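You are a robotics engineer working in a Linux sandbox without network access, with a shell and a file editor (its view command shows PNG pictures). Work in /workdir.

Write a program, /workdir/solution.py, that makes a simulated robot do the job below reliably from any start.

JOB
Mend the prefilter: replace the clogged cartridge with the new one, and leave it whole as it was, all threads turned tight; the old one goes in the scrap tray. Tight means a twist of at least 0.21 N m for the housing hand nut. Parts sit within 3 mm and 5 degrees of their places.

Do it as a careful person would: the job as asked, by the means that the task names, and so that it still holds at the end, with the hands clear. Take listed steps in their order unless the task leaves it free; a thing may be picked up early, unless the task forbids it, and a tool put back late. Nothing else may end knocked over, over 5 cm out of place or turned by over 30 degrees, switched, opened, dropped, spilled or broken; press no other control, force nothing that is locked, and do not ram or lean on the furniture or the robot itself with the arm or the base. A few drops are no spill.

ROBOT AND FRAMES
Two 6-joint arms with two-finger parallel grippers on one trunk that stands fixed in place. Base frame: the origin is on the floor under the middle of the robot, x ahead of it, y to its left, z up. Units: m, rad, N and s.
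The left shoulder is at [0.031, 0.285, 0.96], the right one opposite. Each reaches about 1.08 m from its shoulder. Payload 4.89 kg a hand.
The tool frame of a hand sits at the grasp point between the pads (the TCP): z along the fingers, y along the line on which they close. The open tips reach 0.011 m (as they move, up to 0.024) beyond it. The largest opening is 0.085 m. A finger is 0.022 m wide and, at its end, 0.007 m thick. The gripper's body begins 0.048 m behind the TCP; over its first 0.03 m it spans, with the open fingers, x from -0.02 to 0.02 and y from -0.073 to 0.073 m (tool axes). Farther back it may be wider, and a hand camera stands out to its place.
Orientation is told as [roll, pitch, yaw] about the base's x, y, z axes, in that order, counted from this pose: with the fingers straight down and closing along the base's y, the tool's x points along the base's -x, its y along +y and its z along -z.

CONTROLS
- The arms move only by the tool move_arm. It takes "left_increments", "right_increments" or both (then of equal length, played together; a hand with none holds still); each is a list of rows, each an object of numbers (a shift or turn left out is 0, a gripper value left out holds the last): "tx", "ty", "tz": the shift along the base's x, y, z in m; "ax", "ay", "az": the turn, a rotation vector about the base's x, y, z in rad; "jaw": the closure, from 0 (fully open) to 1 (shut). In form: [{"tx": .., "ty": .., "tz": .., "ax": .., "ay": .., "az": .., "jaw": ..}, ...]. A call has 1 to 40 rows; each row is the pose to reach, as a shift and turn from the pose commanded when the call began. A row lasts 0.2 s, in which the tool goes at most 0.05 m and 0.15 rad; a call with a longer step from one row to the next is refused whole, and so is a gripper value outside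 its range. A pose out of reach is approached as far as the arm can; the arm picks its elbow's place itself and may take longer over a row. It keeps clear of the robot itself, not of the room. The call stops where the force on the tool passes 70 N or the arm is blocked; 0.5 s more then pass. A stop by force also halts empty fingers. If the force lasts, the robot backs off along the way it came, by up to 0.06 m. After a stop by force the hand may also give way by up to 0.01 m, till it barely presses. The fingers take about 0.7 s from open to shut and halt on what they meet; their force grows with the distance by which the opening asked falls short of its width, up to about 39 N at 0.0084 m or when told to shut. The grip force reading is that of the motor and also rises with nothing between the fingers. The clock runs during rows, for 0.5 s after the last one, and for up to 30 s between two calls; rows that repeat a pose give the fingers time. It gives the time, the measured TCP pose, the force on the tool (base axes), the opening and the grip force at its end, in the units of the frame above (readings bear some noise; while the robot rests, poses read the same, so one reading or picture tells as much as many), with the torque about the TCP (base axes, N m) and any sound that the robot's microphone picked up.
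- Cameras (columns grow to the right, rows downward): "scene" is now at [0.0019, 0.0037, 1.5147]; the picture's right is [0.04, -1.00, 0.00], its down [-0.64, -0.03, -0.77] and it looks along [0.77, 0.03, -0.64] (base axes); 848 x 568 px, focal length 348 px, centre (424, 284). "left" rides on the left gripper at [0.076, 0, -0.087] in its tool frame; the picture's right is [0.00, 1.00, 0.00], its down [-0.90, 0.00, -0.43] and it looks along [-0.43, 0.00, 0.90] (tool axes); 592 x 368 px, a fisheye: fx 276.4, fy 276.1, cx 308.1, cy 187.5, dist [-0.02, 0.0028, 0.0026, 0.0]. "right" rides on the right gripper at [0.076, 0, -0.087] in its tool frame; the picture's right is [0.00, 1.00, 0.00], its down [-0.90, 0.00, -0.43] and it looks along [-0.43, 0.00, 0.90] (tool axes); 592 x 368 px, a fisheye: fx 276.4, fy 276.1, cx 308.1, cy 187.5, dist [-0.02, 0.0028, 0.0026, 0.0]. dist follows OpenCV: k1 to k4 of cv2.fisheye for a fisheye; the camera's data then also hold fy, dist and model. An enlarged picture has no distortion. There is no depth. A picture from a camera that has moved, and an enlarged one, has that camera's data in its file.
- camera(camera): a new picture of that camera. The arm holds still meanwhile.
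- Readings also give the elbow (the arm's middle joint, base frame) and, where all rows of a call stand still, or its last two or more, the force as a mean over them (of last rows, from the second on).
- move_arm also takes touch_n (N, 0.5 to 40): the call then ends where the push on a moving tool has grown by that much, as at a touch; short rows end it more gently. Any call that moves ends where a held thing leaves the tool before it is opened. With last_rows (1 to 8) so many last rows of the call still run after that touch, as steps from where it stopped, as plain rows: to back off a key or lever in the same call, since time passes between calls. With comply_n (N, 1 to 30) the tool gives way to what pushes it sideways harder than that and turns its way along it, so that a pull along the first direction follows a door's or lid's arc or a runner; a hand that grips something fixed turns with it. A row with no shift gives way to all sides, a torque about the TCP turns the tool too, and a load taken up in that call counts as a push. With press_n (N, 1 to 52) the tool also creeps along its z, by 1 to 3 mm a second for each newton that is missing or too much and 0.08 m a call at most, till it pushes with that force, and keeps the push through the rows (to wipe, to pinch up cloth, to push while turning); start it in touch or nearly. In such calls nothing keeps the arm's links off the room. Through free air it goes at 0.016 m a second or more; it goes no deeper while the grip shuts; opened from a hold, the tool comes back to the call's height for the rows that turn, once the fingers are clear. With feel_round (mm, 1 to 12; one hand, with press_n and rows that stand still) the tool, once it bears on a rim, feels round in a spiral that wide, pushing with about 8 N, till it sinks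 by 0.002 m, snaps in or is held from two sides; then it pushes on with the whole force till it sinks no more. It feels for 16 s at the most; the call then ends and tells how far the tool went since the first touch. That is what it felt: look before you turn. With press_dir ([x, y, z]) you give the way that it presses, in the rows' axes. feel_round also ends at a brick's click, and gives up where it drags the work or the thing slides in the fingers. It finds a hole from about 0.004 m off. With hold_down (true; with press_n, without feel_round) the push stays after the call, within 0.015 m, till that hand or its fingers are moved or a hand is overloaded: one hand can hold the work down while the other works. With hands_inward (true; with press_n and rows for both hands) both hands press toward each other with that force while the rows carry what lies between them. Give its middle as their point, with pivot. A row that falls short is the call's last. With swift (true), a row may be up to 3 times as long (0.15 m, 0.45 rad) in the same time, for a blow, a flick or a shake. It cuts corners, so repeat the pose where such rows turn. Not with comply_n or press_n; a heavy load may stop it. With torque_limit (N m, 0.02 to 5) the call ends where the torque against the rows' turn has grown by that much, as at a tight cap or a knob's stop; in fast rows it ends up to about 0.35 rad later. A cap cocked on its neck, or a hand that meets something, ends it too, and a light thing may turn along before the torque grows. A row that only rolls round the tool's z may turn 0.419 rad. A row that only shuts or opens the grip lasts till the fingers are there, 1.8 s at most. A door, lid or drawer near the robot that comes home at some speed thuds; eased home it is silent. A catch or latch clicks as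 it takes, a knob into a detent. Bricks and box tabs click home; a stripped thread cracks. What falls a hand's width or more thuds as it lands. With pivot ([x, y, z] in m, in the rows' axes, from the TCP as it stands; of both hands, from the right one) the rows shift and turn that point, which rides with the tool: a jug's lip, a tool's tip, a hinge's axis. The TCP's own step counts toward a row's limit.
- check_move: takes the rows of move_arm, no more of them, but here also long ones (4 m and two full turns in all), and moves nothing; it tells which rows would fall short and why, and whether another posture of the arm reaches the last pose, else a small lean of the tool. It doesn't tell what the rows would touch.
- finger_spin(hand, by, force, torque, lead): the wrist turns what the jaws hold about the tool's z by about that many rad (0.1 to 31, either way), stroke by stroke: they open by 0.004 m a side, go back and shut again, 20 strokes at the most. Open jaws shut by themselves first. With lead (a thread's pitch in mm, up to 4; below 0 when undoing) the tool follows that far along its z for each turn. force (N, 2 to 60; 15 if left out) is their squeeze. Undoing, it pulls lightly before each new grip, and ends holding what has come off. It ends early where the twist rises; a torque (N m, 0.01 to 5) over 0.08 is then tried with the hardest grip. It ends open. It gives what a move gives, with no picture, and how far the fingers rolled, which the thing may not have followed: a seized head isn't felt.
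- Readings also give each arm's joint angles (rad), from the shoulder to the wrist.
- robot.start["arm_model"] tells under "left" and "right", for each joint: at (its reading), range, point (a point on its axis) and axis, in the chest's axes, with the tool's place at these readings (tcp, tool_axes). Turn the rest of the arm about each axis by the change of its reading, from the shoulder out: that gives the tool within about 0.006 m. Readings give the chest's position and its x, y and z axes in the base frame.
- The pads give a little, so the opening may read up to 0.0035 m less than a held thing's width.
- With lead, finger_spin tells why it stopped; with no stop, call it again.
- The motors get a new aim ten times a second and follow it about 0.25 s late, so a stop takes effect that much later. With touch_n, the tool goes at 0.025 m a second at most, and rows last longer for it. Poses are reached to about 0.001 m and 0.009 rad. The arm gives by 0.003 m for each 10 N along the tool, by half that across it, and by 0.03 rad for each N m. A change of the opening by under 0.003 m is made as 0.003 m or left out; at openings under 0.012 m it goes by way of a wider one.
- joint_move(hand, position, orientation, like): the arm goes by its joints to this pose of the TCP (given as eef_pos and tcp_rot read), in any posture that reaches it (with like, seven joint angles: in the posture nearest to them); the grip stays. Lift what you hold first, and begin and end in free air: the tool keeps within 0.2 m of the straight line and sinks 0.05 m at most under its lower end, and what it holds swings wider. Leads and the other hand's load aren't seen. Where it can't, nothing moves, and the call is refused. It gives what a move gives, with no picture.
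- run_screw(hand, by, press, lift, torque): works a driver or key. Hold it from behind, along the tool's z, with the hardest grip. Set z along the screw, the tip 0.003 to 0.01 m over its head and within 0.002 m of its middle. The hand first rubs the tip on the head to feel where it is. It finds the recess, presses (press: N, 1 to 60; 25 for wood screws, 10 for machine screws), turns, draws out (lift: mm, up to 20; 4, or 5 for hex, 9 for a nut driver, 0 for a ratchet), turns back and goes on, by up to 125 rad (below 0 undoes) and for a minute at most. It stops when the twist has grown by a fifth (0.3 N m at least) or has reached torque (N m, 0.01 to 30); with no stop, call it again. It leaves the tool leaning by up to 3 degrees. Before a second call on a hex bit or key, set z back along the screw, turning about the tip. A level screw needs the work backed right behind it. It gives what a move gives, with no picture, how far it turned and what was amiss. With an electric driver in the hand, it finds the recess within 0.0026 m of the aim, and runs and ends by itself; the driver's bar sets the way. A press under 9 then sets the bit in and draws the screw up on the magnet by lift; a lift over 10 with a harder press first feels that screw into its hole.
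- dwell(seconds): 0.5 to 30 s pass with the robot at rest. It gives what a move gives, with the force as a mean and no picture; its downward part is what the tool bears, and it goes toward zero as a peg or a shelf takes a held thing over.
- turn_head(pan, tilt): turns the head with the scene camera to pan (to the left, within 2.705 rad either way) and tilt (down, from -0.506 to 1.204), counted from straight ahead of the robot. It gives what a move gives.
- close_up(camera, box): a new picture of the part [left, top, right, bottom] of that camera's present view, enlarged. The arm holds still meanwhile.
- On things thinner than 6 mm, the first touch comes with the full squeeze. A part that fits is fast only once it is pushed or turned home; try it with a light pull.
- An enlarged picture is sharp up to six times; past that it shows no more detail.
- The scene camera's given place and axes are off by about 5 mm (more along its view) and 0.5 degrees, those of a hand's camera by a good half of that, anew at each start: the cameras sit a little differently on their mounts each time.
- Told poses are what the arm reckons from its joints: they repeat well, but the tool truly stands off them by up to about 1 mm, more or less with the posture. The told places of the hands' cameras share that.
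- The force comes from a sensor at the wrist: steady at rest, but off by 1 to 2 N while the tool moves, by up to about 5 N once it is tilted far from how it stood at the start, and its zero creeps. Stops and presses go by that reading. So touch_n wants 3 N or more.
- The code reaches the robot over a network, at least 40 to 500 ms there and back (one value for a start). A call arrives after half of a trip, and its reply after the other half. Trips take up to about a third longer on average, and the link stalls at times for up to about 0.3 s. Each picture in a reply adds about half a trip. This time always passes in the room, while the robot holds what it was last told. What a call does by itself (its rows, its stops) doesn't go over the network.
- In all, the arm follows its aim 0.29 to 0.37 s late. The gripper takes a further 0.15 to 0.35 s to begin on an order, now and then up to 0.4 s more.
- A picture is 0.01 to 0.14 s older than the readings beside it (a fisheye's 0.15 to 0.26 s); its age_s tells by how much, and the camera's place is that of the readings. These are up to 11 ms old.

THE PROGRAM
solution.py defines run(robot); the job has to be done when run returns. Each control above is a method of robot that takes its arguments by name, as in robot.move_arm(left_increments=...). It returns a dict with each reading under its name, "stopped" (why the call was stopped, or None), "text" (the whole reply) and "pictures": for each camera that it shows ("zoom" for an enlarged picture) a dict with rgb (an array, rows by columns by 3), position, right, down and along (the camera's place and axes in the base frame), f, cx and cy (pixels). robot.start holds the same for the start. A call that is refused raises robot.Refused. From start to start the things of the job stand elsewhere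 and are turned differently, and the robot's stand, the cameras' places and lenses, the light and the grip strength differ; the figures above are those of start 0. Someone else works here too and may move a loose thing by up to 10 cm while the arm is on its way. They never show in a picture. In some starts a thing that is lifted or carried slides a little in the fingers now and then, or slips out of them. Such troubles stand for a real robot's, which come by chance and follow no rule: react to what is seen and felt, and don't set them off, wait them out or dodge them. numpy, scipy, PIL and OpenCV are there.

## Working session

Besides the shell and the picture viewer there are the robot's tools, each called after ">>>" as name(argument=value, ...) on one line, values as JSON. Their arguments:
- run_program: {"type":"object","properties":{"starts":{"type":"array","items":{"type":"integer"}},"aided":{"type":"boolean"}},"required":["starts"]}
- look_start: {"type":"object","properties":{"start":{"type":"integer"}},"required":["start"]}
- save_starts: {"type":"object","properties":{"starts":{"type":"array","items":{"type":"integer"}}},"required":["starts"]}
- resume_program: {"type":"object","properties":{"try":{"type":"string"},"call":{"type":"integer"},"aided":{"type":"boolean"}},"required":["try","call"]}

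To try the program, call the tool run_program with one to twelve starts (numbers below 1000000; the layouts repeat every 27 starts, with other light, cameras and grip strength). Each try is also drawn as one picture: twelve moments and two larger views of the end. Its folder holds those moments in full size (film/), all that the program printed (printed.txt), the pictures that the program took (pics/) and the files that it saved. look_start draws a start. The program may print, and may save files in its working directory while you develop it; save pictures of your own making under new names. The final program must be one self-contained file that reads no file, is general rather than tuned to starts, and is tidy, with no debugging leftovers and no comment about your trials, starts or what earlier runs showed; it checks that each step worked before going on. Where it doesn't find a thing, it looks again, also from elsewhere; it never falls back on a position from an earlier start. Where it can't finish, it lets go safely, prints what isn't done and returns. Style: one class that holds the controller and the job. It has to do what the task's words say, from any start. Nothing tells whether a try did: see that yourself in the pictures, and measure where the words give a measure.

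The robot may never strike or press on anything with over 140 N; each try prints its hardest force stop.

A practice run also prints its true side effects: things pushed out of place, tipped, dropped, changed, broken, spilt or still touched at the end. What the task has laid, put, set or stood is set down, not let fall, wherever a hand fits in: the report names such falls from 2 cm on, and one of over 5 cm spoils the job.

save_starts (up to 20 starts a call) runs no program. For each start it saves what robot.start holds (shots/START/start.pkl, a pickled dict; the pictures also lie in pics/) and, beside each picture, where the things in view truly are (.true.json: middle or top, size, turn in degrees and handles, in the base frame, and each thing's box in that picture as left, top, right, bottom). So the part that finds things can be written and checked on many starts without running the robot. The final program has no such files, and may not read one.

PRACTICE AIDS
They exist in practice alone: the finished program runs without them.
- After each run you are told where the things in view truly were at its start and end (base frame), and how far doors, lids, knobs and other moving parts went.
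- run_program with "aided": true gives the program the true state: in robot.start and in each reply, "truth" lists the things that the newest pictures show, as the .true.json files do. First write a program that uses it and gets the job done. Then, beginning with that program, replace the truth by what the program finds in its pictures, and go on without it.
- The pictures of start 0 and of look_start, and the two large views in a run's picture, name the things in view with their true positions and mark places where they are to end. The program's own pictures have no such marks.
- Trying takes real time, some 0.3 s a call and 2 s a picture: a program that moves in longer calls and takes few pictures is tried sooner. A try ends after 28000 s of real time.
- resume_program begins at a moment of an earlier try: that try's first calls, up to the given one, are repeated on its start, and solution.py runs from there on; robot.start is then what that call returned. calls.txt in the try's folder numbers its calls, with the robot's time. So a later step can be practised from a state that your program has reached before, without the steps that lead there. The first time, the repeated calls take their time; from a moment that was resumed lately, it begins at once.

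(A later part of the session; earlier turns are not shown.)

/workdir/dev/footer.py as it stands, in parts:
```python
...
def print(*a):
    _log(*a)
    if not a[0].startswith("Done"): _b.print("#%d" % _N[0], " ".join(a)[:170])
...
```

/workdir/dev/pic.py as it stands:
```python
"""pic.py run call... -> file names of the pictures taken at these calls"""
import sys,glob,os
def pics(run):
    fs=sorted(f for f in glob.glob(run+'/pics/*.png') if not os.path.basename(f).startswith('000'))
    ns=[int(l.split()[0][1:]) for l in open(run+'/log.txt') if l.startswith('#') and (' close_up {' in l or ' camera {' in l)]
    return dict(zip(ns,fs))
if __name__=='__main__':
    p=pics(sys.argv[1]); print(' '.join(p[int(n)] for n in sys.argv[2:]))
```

View /workdir/runs/015_start20/film.png

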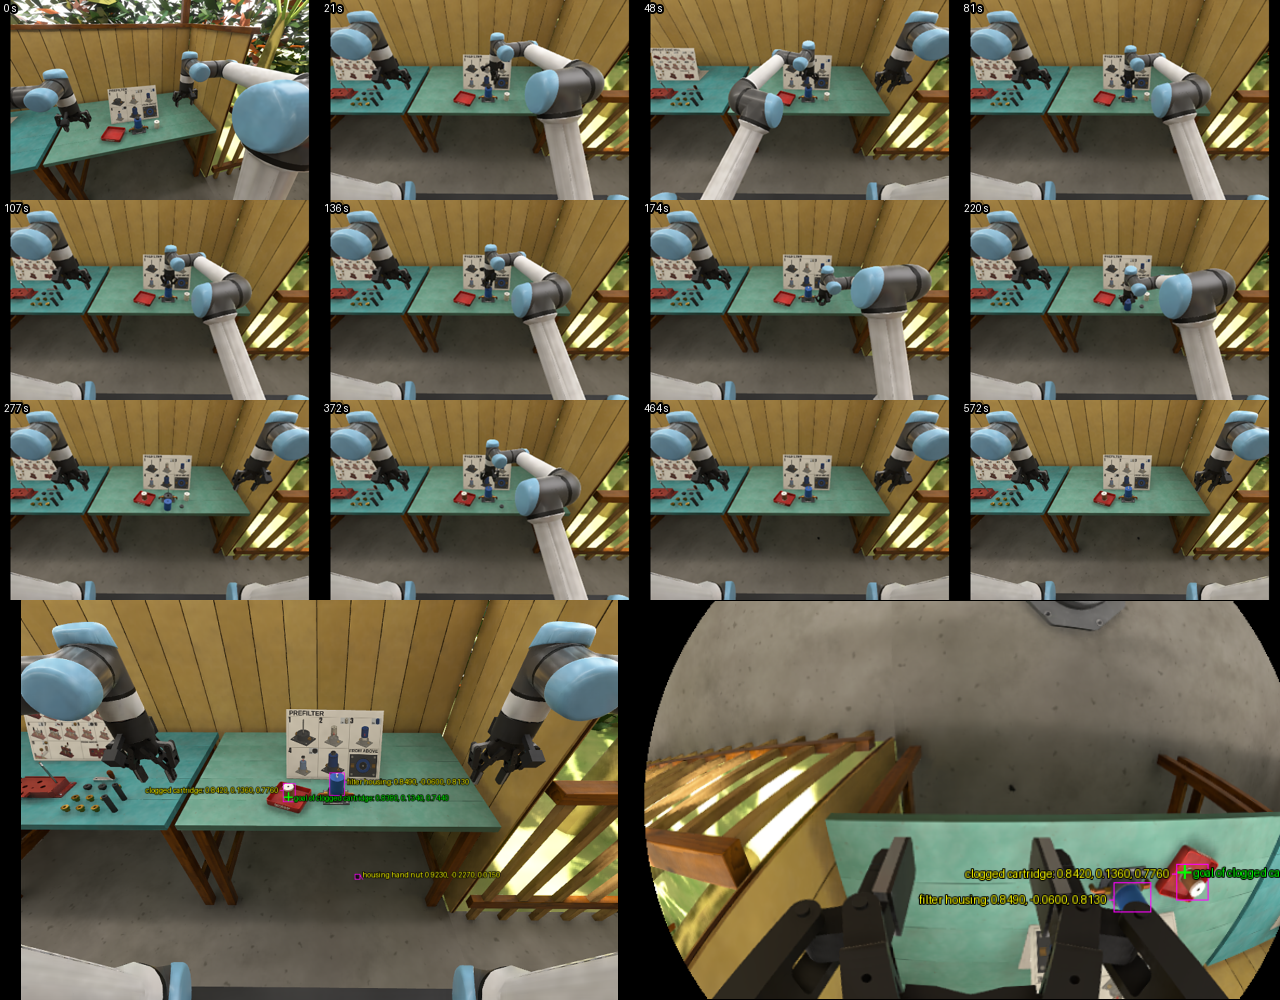

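```bash
cd /workdir && awk '/^#16[5-9] /,/^#19[0-9] .*rest/' runs/015_start19/log.txt | grep -v "match\|close_up" | cut -c1-330 | head -50
```

```text
#165 340.2 approach>travel>go R p[0.7288,-0.3535,0.9229] r[0.002,0.003,-0.103] F[-1.3,-0.3,0.6] Tz0.0 w0.076
#166 343.9 approach>descend>feel_to R p[0.7295,-0.3527,0.8587] r[0.002,0.003,-0.103] F[-0.1,0.2,0.4] Tz-0.02 w0.076
     fit housing [0.7285, -0.3536, 0.8188] axis [0.0, 0.0] q 0.84 moved [-0.6, -0.7, 0.6] ERR [-0.5, 0.4, 0.8] tilt 0
#168 346.7 put_on>approach>go R p[0.7286,-0.3536,0.8581] r[0.002,0.003,-0.103] F[-0.3,-0.1,0.3] Tz-0.02 w0.076
#169 349.9 approach>descend>feel_to R p[0.7288,-0.3536,0.8065] r[0.002,0.003,-0.103] F[0.0,-0.6,0.2] Tz0.0 w0.076
     fit housing [0.7286, -0.3539, 0.8186] axis [0.0, 0.0] q 0.84 moved [0.1, -0.2, -0.2] ERR [-0.4, 0.1, 0.6] tilt 0
#171 352.1 put_on>approach>go R p[0.7287,-0.3535,0.8067] r[-0.005,-0.005,-0.112] F[-0.1,0.1,0.4] Tz0.01 w0.076
#172 354.6 put_on>lift>set_jaws R p[0.7287,-0.3535,0.8068] r[-0.005,-0.005,-0.112] F[0.4,-0.5,0.2] Tz0.0 w0.0567
#173 357.1 lift>rise>go R p[0.7287,-0.3537,0.9508] r[-0.005,-0.005,-0.112] F[0.6,-0.7,-0.2] Tz-0.03 w0.0567
#174 360.0 carry>travel>go R p[0.7999,-0.1101,0.9504] r[0.002,-0.003,0.209] F[-0.2,-1.2,-0.7] Tz0.0 w0.0567
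     fit housing [0.8003, -0.1099, 0.9617] axis [0.003, -0.001] q 0.76 moved [0.4, 0.3, -0.6] ERR [0.3, 0.1, -0.3] tilt 0
#176 362.8 slide_on>carry>go R p[0.8,-0.1099,0.9469] r[0.002,-0.003,0.209] F[-0.4,-1.2,-0.3] Tz-0.02 w0.0564
#177 368.2 put_on>slide_on>feel_to R p[0.8001,-0.1101,0.8445] r[0.0,-0.003,0.209] F[-0.6,-0.7,1.6] Tz0.02 w0.0564 STOP stopped in row 7 (right hand): the force on the tool changed by as much as was asked; the 
#178 385.8 put_on>slide_on R p[0.8004,-0.1097,0.8446] r[0.009,-0.003,0.227] F[-4.7,2.7,8.9] Tz0.02 w0.0564 ['the right tool went since the first touch: [0.0004,0.0004,0.0001]']
#179 387.0 put_on>slide_on>feel_to R p[0.8004,-0.1099,0.8445] r[0.007,-0.003,0.227] F[-0.5,0.2,1.3] Tz0.02 w0.0564 STOP stopped in row 2 (right hand): the force on the tool changed by as much as was asked; the 
#180 404.5 put_on>slide_on R p[0.7991,-0.1105,0.8443] r[0.007,-0.007,0.199] F[4.9,11.9,7.3] Tz-0.02 w0.0564 ['the right tool went since the first touch: [-0.0012,-0.0008,-0.0001]']
#181 405.8 put_on>slide_on>feel_to R p[0.7993,-0.1106,0.8443] r[0.005,-0.007,0.197] F[0.3,0.4,1.6] Tz0.01 w0.0564 STOP stopped in row 2 (right hand): the force on the tool changed by as much as was asked; the 
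#182 411.5 put_on>slide_on R p[0.8002,-0.1092,0.8441] r[0.0,-0.004,0.194] F[-1.0,-0.8,1.0] Tz0.0 w0.0564 STOP stopped in row 3 (right hand): it sank and bears again,or is held from two sides; the com ['the right tool went since the first touch: [0.0009,0.0013,0.0]']
Could not yet put the housing back: the housing does not go over the rod
#183 413.8 let_go>rise>go R p[0.8005,-0.1091,0.9507] r[0.0,-0.004,0.194] F[-0.2,-0.5,-0.5] Tz-0.03 w0.0564
#185 416.6 carry>travel>go R p[0.8364,-0.2781,0.9512] r[-0.004,-0.002,0.001] F[-0.3,-0.2,-0.8] Tz0.01 w0.0564
#186 418.7 set_down>carry>go R p[0.8351,-0.2781,0.8316] r[-0.004,-0.002,0.001] F[0.4,-0.6,-0.3] Tz0.01 w0.0564
     fit housing [0.835, -0.2778, 0.8403] axis [-0.001, 0.004] q 0.83 moved [-0.6, 0.1, -2.6] ERR [-0.0, 0.2, 0.3] tilt 0
#188 421.7 set_down>carry>go R p[0.8359,-0.2781,0.8347] r[0.005,-0.002,0.002] F[-0.9,-0.7,-0.6] Tz0.0 w0.0564
#189 424.0 park>set_down>feel_to R p[0.8364,-0.2779,0.81] r[0.004,-0.004,0.002] F[-0.6,-1.1,0.9] Tz0.02 w0.0564 STOP stopped in row 2 (right hand): the force on the tool changed by as much as was asked; the 
#190 425.5 set_down>release>set_jaws R p[0.8364,-0.2779,0.81] r[0.004,-0.004,0.002] F[-0.6,-1.0,0.0] Tz0.01 w0.0756
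#191 427.8 travel>rise>go R p[0.8366,-0.278,0.9236] r[0.004,-0.004,0.002] F[-0.4,-0.2,-0.4] Tz-0.01 w0.076
#192 431.5 rest>travel>go R p[0.51,-0.3901,1.1194] r[0.0,-0.002,-0.005] F[0.6,0.1,0.0] Tz-0.02 w0.076
```

```bash
cd /workdir && awk '/^#16[8-9] /,/^#222 /' runs/015_start23/log.txt | grep -v "match\|close_up" | cut -c1-250 | head -80
```

```text
#168 353.7 approach>descend>feel_to R p[0.7384,-0.1444,0.8592] r[-0.002,-0.077,0.208] F[0.2,-0.3,0.0] Tz0.01 w0.0756
     fit housing [0.7375, -0.1428, 0.8189] axis [0.0, 0.0] q 0.83 moved [-1.5, 0.8, 0.4] ERR [0.5, 0.2, 0.9] tilt 0
#170 356.4 put_on>approach>go R p[0.7373,-0.1432,0.8581] r[-0.002,-0.077,0.208] F[0.3,-0.9,-0.3] Tz0.01 w0.0756
#171 359.6 approach>descend>feel_to R p[0.7366,-0.1427,0.8071] r[-0.002,-0.077,0.208] F[0.5,-1.0,0.4] Tz0.03 w0.0756
     fit housing [0.7374, -0.1429, 0.8185] axis [0.0, 0.0] q 0.80 moved [-0.1, -0.1, -0.5] ERR [0.4, 0.1, 0.5] tilt 0
#173 362.0 put_on>approach>go R p[0.7364,-0.1428,0.8064] r[0.005,-0.087,0.216] F[0.4,-0.9,0.1] Tz0.03 w0.0756
#174 364.4 put_on>lift>set_jaws R p[0.7364,-0.1427,0.8065] r[0.003,-0.087,0.216] F[-0.1,-0.8,-0.1] Tz0.02 w0.0567
#175 366.1 lift>rise>go R p[0.7367,-0.1426,0.9032] r[0.001,-0.082,0.216] F[-0.2,-1.3,-0.5] Tz0.01 w0.0068 STOP stopped in row 4 (right hand): the held thing left the tool; the commanded pose is now the
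Could not yet put the housing back: the housing has slipped out of the fingers
#176 367.7 travel>rise>go R p[0.7368,-0.1427,0.9231] r[0.0,-0.082,0.216] F[-0.1,-1.6,-1.2] Tz0.02 w0.0
#177 371.4 rest>travel>go R p[0.5098,-0.3902,1.12] r[0.0,0.003,0.003] F[0.4,-1.2,-1.2] Tz0.02 w0.0
     tray True [0.801, 0.132, 0.77] [0.141, 0.145] [0.8, 0.13, 0.755] pipes [0.03, -1.0, 0.0]
     fit housing [0.7424, -0.1433, 0.8185] axis [0.0, 0.0] q 0.85 moved [-2.7, -0.2, -0.0] ERR [2.4, -0.3, 0.5] tilt 0
     fit housing [0.7146, -0.1399, 0.7693] axis [-0.992, 0.13] q 0.48 moved [-42.8, 6.3, 0.0] ERR [-25.4, 3.1, -48.7] tilt 0
     fit housing [0.7322, -0.113, 0.7693] axis [0.13, 0.992] q 0.39 moved [-3.4, 30.1, 0.0] ERR [-7.8, 30.0, -48.7] tilt 0
     fit housing [0.7766, -0.1003, 0.7693] axis [0.216, 0.976] q 0.26 moved [-1.8, 48.9, 0.0] ERR [36.6, 42.7, -48.7] tilt 0
     fit housing [0.7424, -0.1433, 0.7405] axis [0.0, 0.0] q 0.61 moved [-2.7, -0.2, -0.0] ERR [2.4, -0.3, -77.5] tilt 0
     fit hand nut [0.7373, -0.0604, 0.7595] axis [0.0, 0.0] q 0.84 moved [4.2, -1.3, 0.0] ERR [0.3, -0.4, 0.5] tilt 0
     fit clogged cartridge [0.7992, 0.131, 0.8085] axis [0.0, 0.0] q 0.79 moved [-8.9, -1.9, -0.0] ERR [-1.8, -0.0, 0.5] tilt 0
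#186 397.9 put_on>approach>set_jaws R p[0.5099,-0.3901,1.12] r[0.0,0.003,0.003] F[0.6,-1.0,-0.9] Tz0.0 w0.076
#187 401.6 approach>travel>go R p[0.7415,-0.1435,0.9237] r[0.0,-0.079,0.21] F[0.1,-0.9,0.1] Tz0.03 w0.076
#188 405.4 approach>descend>feel_to R p[0.7421,-0.1434,0.8587] r[0.0,-0.079,0.21] F[-0.1,-0.6,0.5] Tz0.03 w0.076
     fit housing [0.7408, -0.1424, 0.8189] axis [0.0, 0.0] q 0.84 moved [-1.6, 0.9, 0.4] ERR [0.8, 0.6, 0.9] tilt 0
#190 408.1 put_on>approach>go R p[0.7403,-0.1424,0.8591] r[0.0,-0.079,0.21] F[0.2,-0.9,-0.2] Tz0.03 w0.076
#191 411.3 approach>descend>feel_to R p[0.7402,-0.1424,0.8062] r[0.0,-0.079,0.21] F[0.0,-1.1,0.1] Tz0.05 w0.076
     fit housing [0.7413, -0.1426, 0.8188] axis [0.0, 0.0] q 0.82 moved [0.5, -0.2, -0.1] ERR [1.3, 0.4, 0.8] tilt 0
#193 413.6 put_on>approach>go R p[0.7403,-0.1437,0.8072] r[0.0,-0.079,0.21] F[-0.8,-1.0,0.1] Tz0.02 w0.076
#194 415.1 put_on>approach>go R p[0.74,-0.1426,0.8062] r[-0.004,-0.087,0.209] F[-0.5,-0.9,-0.3] Tz0.02 w0.076
#195 416.6 put_on>approach>go R p[0.7412,-0.1426,0.8074] r[0.009,-0.08,0.208] F[-0.5,-1.4,-0.3] Tz0.02 w0.076
#196 418.8 put_on>lift>set_jaws R p[0.7412,-0.1426,0.8075] r[0.007,-0.08,0.208] F[-0.2,-1.2,-0.4] Tz0.02 w0.0567
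#197 421.0 lift>rise>go R p[0.7414,-0.1427,0.9478] r[0.009,-0.075,0.208] F[-0.1,-0.5,-0.5] Tz0.02 w0.0084 STOP stopped in row 6 (right hand): the held thing left the tool; the commanded pose is now the
Could not yet put the housing back: the housing has slipped out of the fingers
#198 424.5 rest>travel>go R p[0.5103,-0.3897,1.1199] r[0.004,0.002,0.0] F[0.0,-0.1,-0.2] Tz0.02 w0.0
     tray True [0.802, 0.132, 0.77] [0.141, 0.145] [0.8, 0.13, 0.755] pipes [0.02, -1.0, 0.0]
     fit housing [0.7282, -0.2141, 0.8185] axis [0.0, 0.0] q 0.25 moved [-19.8, 7.0, -0.0] ERR [-11.8, 17.9, 20.5] tilt 90
     fit housing [0.7254, -0.2125, 0.8185] axis [0.0, 0.0] q 0.25 moved [1.4, 2.6, -0.0] ERR [-14.6, 19.5, 20.5] tilt 90
     fit housing [0.7288, -0.2412, 0.8185] axis [0.0, 0.0] q 0.21 moved [-4.3, 3.9, -0.0] ERR [-11.2, -9.2, 20.5] tilt 90
     fit housing [0.7425, -0.2713, 0.7693] axis [0.0, -1.0] q 0.72 moved [-2.5, -37.8, 0.0] ERR [2.5, -39.3, -28.7] tilt 90
     fit housing [0.74, -0.2175, 0.7405] axis [0.0, 0.0] q 0.22 moved [-8.1, 3.7, -0.0] ERR [-0.0, 14.5, -57.5] tilt 90
     fit housing [0.73, -0.2156, 0.7405] axis [0.0, 0.0] q 0.22 moved [5.9, -0.5, -0.0] ERR [-10.0, 16.4, -57.5] tilt 90
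     fit housing [0.7288, -0.2417, 0.7405] axis [0.0, 0.0] q 0.21 moved [-4.2, 3.4, -0.0] ERR [-11.2, -9.7, -57.5] tilt 90
     fit hand nut [0.7373, -0.0604, 0.7595] axis [0.0, 0.0] q 0.84 moved [4.3, -1.3, 0.0] ERR [0.3, -0.4, 0.5] tilt 0
     fit clogged cartridge [0.7992, 0.131, 0.8085] axis [0.0, 0.0] q 0.79 moved [-8.9, -1.9, -0.0] ERR [-1.8, -0.0, 0.5] tilt 0
#209 441.3 stand_up>approach>set_jaws R p[0.5103,-0.3896,1.12] r[0.004,0.002,0.0] F[0.5,-0.3,-0.3] Tz0.01 w0.0763
#210 446.3 approach>travel>go R p[0.5104,-0.3899,1.1202] r[-0.005,-0.002,-1.846] F[0.5,0.1,-0.4] Tz0.03 w0.0763
#211 449.6 approach>travel>go R p[0.7422,-0.2571,0.9231] r[0.0,0.801,-1.571] F[-2.5,-1.4,0.1] Tz-0.23 w0.0763
#212 454.2 approach>descend>feel_to R p[0.7427,-0.2572,0.8384] r[0.0,0.801,-1.571] F[-2.9,-0.5,-0.4] Tz-0.26 w0.0763
     fit housing [0.7399, -0.2712, 0.7687] axis [-0.004, -1.0] q 0.84 moved [-2.6, -0.4, -0.6] ERR [-0.1, -39.2, -29.3] tilt 90
#214 461.4 stand_up>approach>go R p[0.7398,-0.2571,0.8381] r[0.0,0.801,-1.571] F[-2.0,-0.8,-1.1] Tz-0.18 w0.0763
#215 465.1 approach>descend>feel_to R p[0.7405,-0.2571,0.7742] r[0.0,0.801,-1.571] F[-2.9,-1.0,-0.4] Tz-0.27 w0.0763
     fit housing [0.7401, -0.2713, 0.7688] axis [-0.002, -1.0] q 0.76 moved [0.2, -0.2, 0.1] ERR [0.1, -39.3, -29.2] tilt 90
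#217 467.5 stand_up>approach>go R p[0.7395,-0.2567,0.7743] r[0.0,0.801,-1.579] F[-2.5,-1.1,-0.8] Tz-0.23 w0.0763
#218 469.6 stand_up>lift>set_jaws R p[0.7395,-0.2567,0.7744] r[0.0,0.801,-1.579] F[-2.7,-1.3,-0.9] Tz-0.24 w0.0564
#219 472.2 lift>rise>go R p[0.7398,-0.257,0.9186] r[0.0,0.801,-1.579] F[-2.6,-1.0,-2.0] Tz-0.23 w0.0564
#220 473.9 travel>rise>go R p[0.7394,-0.2568,0.9481] r[0.0,0.801,-1.579] F[-2.4,-1.5,-1.8] Tz-0.23 w0.0564
#221 476.9 carry>travel>go R p[0.7397,-0.2562,0.9481] r[0.002,-0.003,-1.58] F[-0.7,-0.8,-0.7] Tz0.0 w0.0564
#222 481.4 carry>travel>go R p[0.7397,-0.2571,0.9484] r[-0.002,-0.003,0.042] F[0.0,-1.2,-1.4] Tz0.03 w0.0564
```

```bash
cd /workdir && for d in runs/015_start*; do echo -n "$d: "; grep -E "put_on>slide_on(>feel_to)? " $d/log.txt | sed -E 's/^#([0-9]+) [0-9.]+ put_on>slide_on(>feel_to)? . p\[[^,]*,[^,]*,([0-9.]+)\].* w([0-9.]+).*/\2 \3 \4/' | awk '{ if (NF==3) printf "%s(%s) ", $2, substr($3,4,2); else printf "*%s ", $1 }'; echo; done; python3 dev/pic.py runs/015_start19 175 170; grep -n "^#18[0-2] " runs/015_start19/log.txt | cut -c200-600
```

```text
runs/015_start11: 0.829(43) 0.8289(43) 0.8417(57) 0.8415(57) 0.8877(31) 
runs/015_start13: 0.8285(42) 0.8284(42) 0.8397(56) 0.8396(56) 0.8862(32) 
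runs/015_start19: 0.8287(41) 0.8287(41) 0.8445(56) *0.8446 0.8445(56) *0.8443 0.8443(56) *0.8441 0.8409(56) 0.8408(56) 0.887(29) 
runs/015_start20: 0.8284(43) 0.8284(43) 0.8572(57) *0.8409 0.8408(57) 
runs/015_start21: 0.8274(41) 0.8272(41) 0.8451(57) *0.8406 0.8405(57) 0.8863(31) 
runs/015_start22: 0.8287(41) 0.8285(41) 0.8389(56) 0.8388(56) 0.8869(30) 
runs/015_start23: 0.8283(43) 0.8283(43) 0.8465(56) *0.8408 0.8407(56) 0.8872(30) 
runs/015_start24: 0.8273(42) 0.8273(42) 0.8397(57) 0.8396(57) 0.8864(29) 
runs/015_start25: 0.8285(41) 0.8285(41) 0.8403(57) 0.8401(57) 0.8866(31) 
runs/015_start26: 0.8282(42) 0.8281(42) 0.8398(56) 0.8397(56) 0.8898(31) 
runs/015_start32: 0.8275(43) 0.8275(43) 0.8397(57) 0.8397(57) 0.8865(31) 
runs/015_start5: 0.8275(43) 0.8274(43) 0.8404(57) 0.8403(57) 0.887(31) 
runs/015_start19/pics/212_zoom.png runs/015_start19/pics/207_zoom.png

as asked; the 
 com ['the right tool went since the first touch: [0.0009,0.0013,0.0]']
```

```bash
cd /workdir && python3 dev/pic.py runs/015_start19 175 144 150 152 156 161; grep -n "close_up" runs/015_start19/log.txt | awk -F'#' '{print $2}' | cut -c1-70 | sed -n '38,56p'; grep -E "^#1(4[0-9]|5[0-9]) " -A1 runs/015_start19/log.txt | grep -v "match\|^--" | cut -c1-220 | sed -n 1,40p
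```

```text
136  inspect>close_look>look close_up {'camera': 'scene','box': [500,2
137  inspect>close_look>look close_up {'camera': 'scene','box': [486,2
138  inspect>close_look>look close_up {'camera': 'scene','box': [534,2
139  inspect>close_look>look close_up {'camera': 'scene','box': [350,2
143  inspect>close_look>look close_up {'camera': 'right','box': [216,1
146  inspect>close_look>look close_up {'camera': 'right','box': [209,1
151  inspect_hold>close_look>look close_up {'camera': 'right','box': [
157  inspect>close_look>look close_up {'camera': 'right','box': [242,1
160  viewpoints>overview>look close_up {'camera': 'scene','box': [246,
161  inspect>close_look>look close_up {'camera': 'scene','box': [534,2
162  inspect>close_look>look close_up {'camera': 'scene','box': [486,2
163  inspect>close_look>look close_up {'camera': 'scene','box': [350,2
167  inspect>close_look>look close_up {'camera': 'right','box': [203,8
170  inspect>close_look>look close_up {'camera': 'right','box': [192,1
175  inspect_hold>close_look>look close_up {'camera': 'right','box': [
184  let_go>overview>look close_up {'camera': 'scene','box': [246,233,
187  inspect_hold>close_look>look close_up {'camera': 'right','box': [
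193  viewpoints>overview>look close_up {'camera': 'scene','box': [246,
194  inspect>close_look>look close_up {'camera': 'scene','box': [499,2
#140 289.1 put_on>approach>set_jaws R p[0.5095,-0.3903,1.1195] r[-0.002,0.004,0.001] F[-0.2,-0.4,0.2] Tz0.0 w0.0617
#141 292.7 approach>travel>go R p[0.7943,-0.2654,0.923] r[0.002,-0.002,0.002] F[-0.3,-0.1,0.2] Tz0.0 w0.0617
#142 297.0 approach>descend>feel_to R p[0.7935,-0.2662,0.8442] r[0.002,0.0,0.002] F[-0.3,0.0,1.0] Tz0.01 w0.0617
#143  inspect>close_look>look close_up {'camera': 'right','box': [216,102,395,280]}
     fit new cartridge [0.7936, -0.2664, 0.8044] axis [0.0, 0.0] q 0.80 moved [-0.3, -0.6, 0.2] ERR [0.6, 0.6, 0.4] tilt 0
#144 299.5 put_on>approach>go R p[0.7935,-0.2662,0.8443] r[0.002,-0.002,0.002] F[-0.1,0.0,0.5] Tz0.0 w0.0617
#145 302.6 approach>descend>feel_to R p[0.7938,-0.2663,0.7945] r[0.002,0.0,0.002] F[-0.3,-0.6,0.2] Tz-0.01 w0.0617
#146  inspect>close_look>look close_up {'camera': 'right','box': [209,136,399,333]}
     fit new cartridge [0.7939, -0.2667, 0.8042] axis [0.0, 0.0] q 0.78 moved [0.3, -0.3, -0.2] ERR [0.9, 0.3, 0.2] tilt 0
#147 304.8 put_on>approach>go R p[0.7938,-0.2671,0.7947] r[0.002,-0.002,0.002] F[0.2,0.0,0.1] Tz-0.01 w0.0617
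#148 307.2 put_on>lift>set_jaws R p[0.7938,-0.2671,0.7948] r[0.0,-0.002,0.0] F[0.0,-0.6,0.1] Tz0.0 w0.0415
#149 309.7 lift>rise>go R p[0.7935,-0.2674,0.938] r[0.0,-0.002,0.0] F[-0.5,-0.8,-0.7] Tz-0.02 w0.0415
#150 312.1 carry>travel>go R p[0.8001,-0.1095,0.9386] r[0.002,0.0,0.204] F[0.1,-0.9,-1.7] Tz0.0 w0.0415
#151  inspect_hold>close_look>look close_up {'camera': 'right','box': [191,125,408,339]}
     fit new cartridge [0.8002, -0.1097, 0.9482] axis [0.005, -0.001] q 0.69 moved [-0.1, -0.2, 0.1] ERR [0.2, 0.3, 0.2] tilt 0
#152 314.8 slide_on>carry>go R p[0.8004,-0.1099,0.9348] r[0.0,-0.009,0.212] F[-0.5,-1.4,-0.5] Tz0.0 w0.0415
#153 320.3 put_on>slide_on>feel_to R p[0.8005,-0.1096,0.8287] r[0.0,-0.007,0.212] F[-0.1,-1.0,0.8] Tz0.01 w0.0415 STOP stopped in row 7 (right hand): the force on the tool changed by as much as was asked; the 
#154 322.0 put_on>slide_on>feel_to R p[0.8006,-0.1096,0.8287] r[0.0,-0.007,0.212] F[-0.1,-0.9,1.4] Tz0.01 w0.0415 STOP stopped in row 2 (right hand): the force on the tool changed by as much as was asked; the 
#155 323.5 slide_on>release>set_jaws R p[0.8005,-0.1096,0.8287] r[0.0,-0.007,0.212] F[-0.4,-0.9,0.8] Tz0.01 w0.062
#156 325.6 stands_at>rise>go R p[0.8008,-0.1097,0.9074] r[0.0,-0.007,0.212] F[-0.6,-0.6,-0.8] Tz-0.01 w0.062
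#157  inspect>close_look>look close_up {'camera': 'right','box': [242,107,366,238]}
     fit new cartridge [0.8004, -0.1094, 0.8384] axis [0.0, 0.0] q 0.69 moved [0.2, 0.4, 0.2] ERR [0.4, 0.6, 0.4] tilt 0
#158 328.1 travel>rise>go R p[0.8006,-0.1098,0.9233] r[0.0,-0.007,0.212] F[-0.2,-1.0,-0.3] Tz0.0 w0.062
#159 332.0 rest>travel>go R p[0.5099,-0.3896,1.1202] r[0.0,0.0,0.002] F[0.4,0.1,0.1] Tz-0.02 w0.062
#160  viewpoints>overview>look close_up {'camera': 'scene','box': [246,233,698,367]}Traceback (most recent call last):
  File "/workdir/dev/pic.py", line 8, in <module>
    p=pics(sys.argv[1]); print(' '.join(p[int(n)] for n in sys.argv[2:]))
                               ~~~~~~~~^^^^^^^^^^^^^^^^^^^^^^^^^^^^^^^^^
  File "/workdir/dev/pic.py", line 8, in <genexpr>
    p=pics(sys.argv[1]); print(' '.join(p[int(n)] for n in sys.argv[2:]))
                                        ~^^^^^^^^
KeyError: 144
```

View /workdir/runs/015_start19/pics/212_zoom.png

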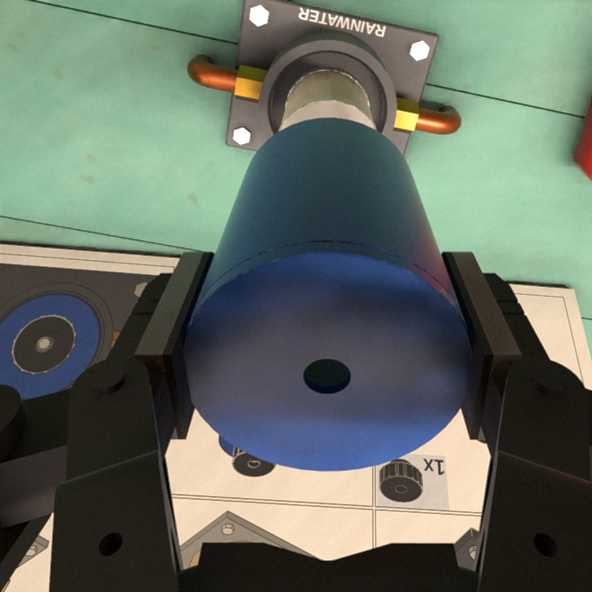

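```bash
cd /workdir && cat > solution.py <<'EOF'
import numpy as np
from scipy.spatial.transform import Rotation
def run(robot):
    H = "right"
    def show(tag, r):
        print(tag, r[H+"_eef_pos"], r[H+"_tcp_rot"], "F", r[H+"_contact_force"], "T", r[H+"_wrist_torque"], (r["stopped"] or "")[:40])
        return r
    def mv(rows, **o):
        return robot.move_arm(right_increments=[dict(zip(("tx","ty","tz","ax","ay","az"), map(float, s))) for s in rows], **o)
    show("start", robot.start)
    r = show("up", mv([[0,0,0.003,0,0,0]]*3))
    F0, T0 = np.array(r[H+"_contact_force"]), np.array(r[H+"_wrist_torque"])
    for i in range(5):
        r = show("down", mv([[0,0,-0.012,0,0,0]]*2, touch_n=5))
        if r[H+"_eef_pos"][2] < 0.8415: break
        r = show("press", mv(np.zeros((5,6)), press_n=7))
        F, T = np.array(r[H+"_contact_force"]) - F0, np.array(r[H+"_wrist_torque"]) - T0
        Tf = T - np.cross([0,0,-0.066], F)
        print("   contact", np.round([-Tf[1]/F[2], Tf[0]/F[2]], 4), "raw", np.round([-T[1]/F[2], T[0]/F[2]], 4))
        w = -0.008 * Tf * [1,1,0] / np.linalg.norm(Tf[:2])
        r = show("swing", mv([[0,0,0.004,0,0,0], [0,0,0.004,*w], [0,0,0.004,*w], [0,0,0.004,*w]], pivot=[0,0,0.012]))
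EOF
```

```text
(no output)
```

>>> resume_program(try="015_start19", call=177, aided=true)

```text
start 19: the program ran to its end; ended at 395 s after 16 calls; force stops 0; side effects: cf bell is still touched; picture: runs/016_start19/film.png
truly, at the start (base frame, m): new cartridge middle [0.793, -0.267, 0.772], turned -146.0 degrees; filter housing middle [0.8, -0.11, 0.813], turned -90.0 degrees; housing hand nut middle [0.8, -0.11, 0.861], turned -90.0 degrees; scrap tray inside top [0.743, 0.115, 0.744], turned 7.0 degrees; scrap tray middle [0.743, 0.115, 0.755], turned -83.0 degrees
truly, at the end (base frame, m): new cartridge middle [0.8, -0.11, 0.806], turned -133.0 degrees; filter housing middle [0.8, -0.11, 0.814], turned -91.0 degrees; housing hand nut middle [0.712, -0.214, 0.749], turned 111.0 degrees; clogged cartridge middle [0.747, 0.115, 0.776], turned -72.0 degrees; scrap tray inside top [0.743, 0.115, 0.744], turned 7.0 degrees; leaflet middle [1.021, -0.109, 0.873], turned -84.0 degrees; scrap tray middle [0.743, 0.115, 0.755], turned -83.0 degrees
start [0.8001, -0.11, 0.8444] [0.0, -0.004, 0.209] F [-0.6, -0.7, 1.6] T [0.09, -0.12, 0.02] stopped in row 7 (right hand): the force
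up [0.7998, -0.1102, 0.8474] [0.002, -0.004, 0.209] F [-0.4, -0.2, 0.0] T [0.02, -0.06, 0.0] 
down [0.8001, -0.1101, 0.8442] [0.0, -0.004, 0.209] F [-0.2, -0.6, 2.0] T [0.05, -0.03, -0.02] stopped in row 2 (right hand): the force
press [0.8001, -0.11, 0.8442] [0.0, -0.004, 0.209] F [-0.6, 0.2, 5.5] T [-0.03, -0.01, -0.04] 
   contact [-0.0067 -0.0139] raw [-0.0091 -0.0091]
swing [0.8004, -0.11, 0.8451] [0.009, -0.005, 0.21] F [-0.7, -0.8, 0.0] T [0.08, -0.11, -0.01] 
down [0.8004, -0.1099, 0.8445] [0.007, -0.005, 0.21] F [-0.6, -1.2, 1.2] T [0.05, -0.03, 0.01] stopped in row 1 (right hand): the force
press [0.8004, -0.1096, 0.8444] [0.003, -0.003, 0.209] F [-2.1, -0.9, 7.8] T [-0.12, 0.0, 0.0] 
   contact [ 0.0067 -0.012 ] raw [-0.0077 -0.0179]
swing [0.8003, -0.11, 0.8446] [0.012, -0.005, 0.21] F [-0.3, -1.1, 0.3] T [0.06, -0.02, 0.01] 
down [0.8002, -0.1099, 0.8446] [0.01, -0.005, 0.21] F [0.2, -0.6, 1.0] T [0.02, -0.01, 0.01] stopped in row 1 (right hand): the force
press [0.8003, -0.1097, 0.8445] [0.007, -0.005, 0.209] F [-1.3, -0.7, 6.1] T [-0.12, 0.01, 0.0] 
   contact [-0.0017 -0.0175] raw [-0.0115 -0.023 ]
swing [0.8, -0.1103, 0.8452] [0.023, -0.005, 0.209] F [-0.9, -1.9, -1.5] T [-0.1, 0.07, 0.0] 
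down [0.7998, -0.1104, 0.8449] [0.023, -0.007, 0.209] F [-0.6, -0.6, 0.9] T [-0.09, -0.05, -0.01] stopped in row 1 (right hand): the force
press [0.7998, -0.11, 0.8448] [0.017, -0.007, 0.209] F [-1.5, -0.7, 5.9] T [-0.31, 0.04, -0.01] 
   contact [-0.0046 -0.0503] raw [-0.0169 -0.0559]
swing [0.7998, -0.1103, 0.8449] [0.023, -0.007, 0.209] F [-0.3, -2.6, 0.3] T [-0.29, 0.0, 0.01] 
down [0.7997, -0.1104, 0.845] [0.025, -0.009, 0.209] F [-0.2, -1.2, 0.7] T [-0.15, -0.07, -0.03] stopped in row 1 (right hand): the force
press [0.7998, -0.1099, 0.8448] [0.018, -0.005, 0.209] F [-2.3, -2.4, 7.6] T [-0.46, 0.0, -0.01] 
   contact [ 0.0086 -0.0441] raw [-0.0079 -0.0632]
swing [0.7998, -0.1105, 0.845] [0.026, -0.007, 0.209] F [-0.3, -3.0, 1.3] T [-0.32, -0.08, 0.01]
```

```bash
cd /workdir && cat dev/ed.py dev/t_off.py dev/tools.py; tail -5 dev/main.py; ls shots | wc -l; grep -n "slipped" -B3 -A12 runs/014_start5/printed.txt | cut -c1-200 | head -40
```

```text
class Ed:
    def __init__(s,f='/workdir/dev/main.py'): s.f=f; s.s=open(f).read()
    def sub(s,a,b,new):
        assert s.s.count(a)==1,(a,s.s.count(a))
        i=s.s.index(a); j=s.s.index(b,i+1); s.s=s.s[:i]+new+s.s[j:]
    def rep(s,a,b):
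        assert s.s.count(a)==1,(a,s.s.count(a)); s.s=s.s.replace(a,b)
    def save(s): open(s.f,'w').write(s.s)
import sys; sys.path[:0]=['/workdir/dev','/workdir']
from main import *
from col import load
import time,main; main.GOOD_FIT=0.25
class Fake:
    def __init__(s,st): s.start=st
    def camera(s,camera): return dict(pictures={camera:s.start['pictures'][camera]})
    def close_up(s,camera,box):
        v=s.start['pictures'][camera]; l,t,r,b=box; k=min(848/(r-l),568/(b-t))
        im=cv2.resize(v['rgb'][t:b,l:r],None,fx=k,fy=k,interpolation=cv2.INTER_CUBIC)
        return dict(pictures={'zoom':dict(v,rgb=im,f=v['f']*k,cx=(v['cx']-l)*k,cy=(v['cy']-t)*k)})
def d(p):
    if not p: return None
    h,f=p; return h[0],round(float(np.arctan2(-f[0,1],f[1,1])),2),round(float(np.arcsin(f[2,0]*-1)),2)
def setup(i):
    s,th=load(i); j=PrefilterJob(Fake(s))
    H=np.array(th['filter housing']['centre']); H[2]=.852
    o=j.spot_filter()
    j.base=H-.112*UP
    j.places={p:(j.seat(p),UP) for p in (OLD,HOUSING,NUT)}
    v=j.overview(); j.map_bench(v); j.find_tray(v); c=j.search_bench('scene',v,NEW)
    C=np.array(th['new cartridge']['centre']); C[2]=.804
    j.places[NEW]=(C,UP)
    return j,o is not None and np.round((o-H)*1e3),c and np.round((c[0]-C)*1e3)
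if __name__=='__main__':
  for i in range(0,27,int(sys.argv[1])):
    j,o,c=setup(i); t0=time.time()
    p=j.plan_grip(NUT,leans=[0.]); q=j.plan_grip(HOUSING)
    print(i,o,c,'nut',d(p),np.round(j.free_spot(p[0],NUT)-j.base,2)[:2],'hous',d(q),np.round(j.free_spot(q[0],HOUSING)-j.base,2)[:2],'old',d(j.plan_grip(OLD,j.tray.mean(0)+.04*UP)),'new',d(j.plan_grip(NEW,j.seat(NEW))),round(time.time()-t0,1))
import sys; sys.path[:0]=['/workdir/dev']
from main import *
from data import loadpic
from pic import pics
def job(base=None):
    j=PrefilterJob.__new__(PrefilterJob); j.base=None if base is None else np.array(base); j.places={}; return j
def view(run,n,err=None):
    v=loadpic(pics(run)[n][:-4]); v['colours']=PrefilterJob.colours(v['rgb']); return v
def draw(j,v,part,top,axis):
    im=np.ascontiguousarray(v['rgb'][...,::-1])
    p,d,s=j.edges(v['position'],PARTS[part],top[None],axis[None])
    for q in j.project(v,p[0][s[0]]): cv2.circle(im,(int(q[0]*16),int(q[1]*16)),24,(0,255,255),-1,cv2.LINE_AA,4)
    return im
        return False


def run(robot):
    PrefilterJob(robot).run()
27
1:#71 Could not yet undo the hand nut: the hand nut has slipped out of the fingers
2-#101 Could not yet undo the hand nut: the hand nut is not to be seen
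3-#128 Could not yet undo the hand nut: the hand nut is not to be seen
4-#155 Could not yet undo the hand nut: the hand nut is not to be seen
5-#182 Could not yet undo the hand nut: the hand nut is not to be seen
6-#182 Not done: undo the hand nut; take the housing off; put the clogged cartridge in the scrap tray; fit the new cartridge; put the housing back; screw the hand nut tight
```

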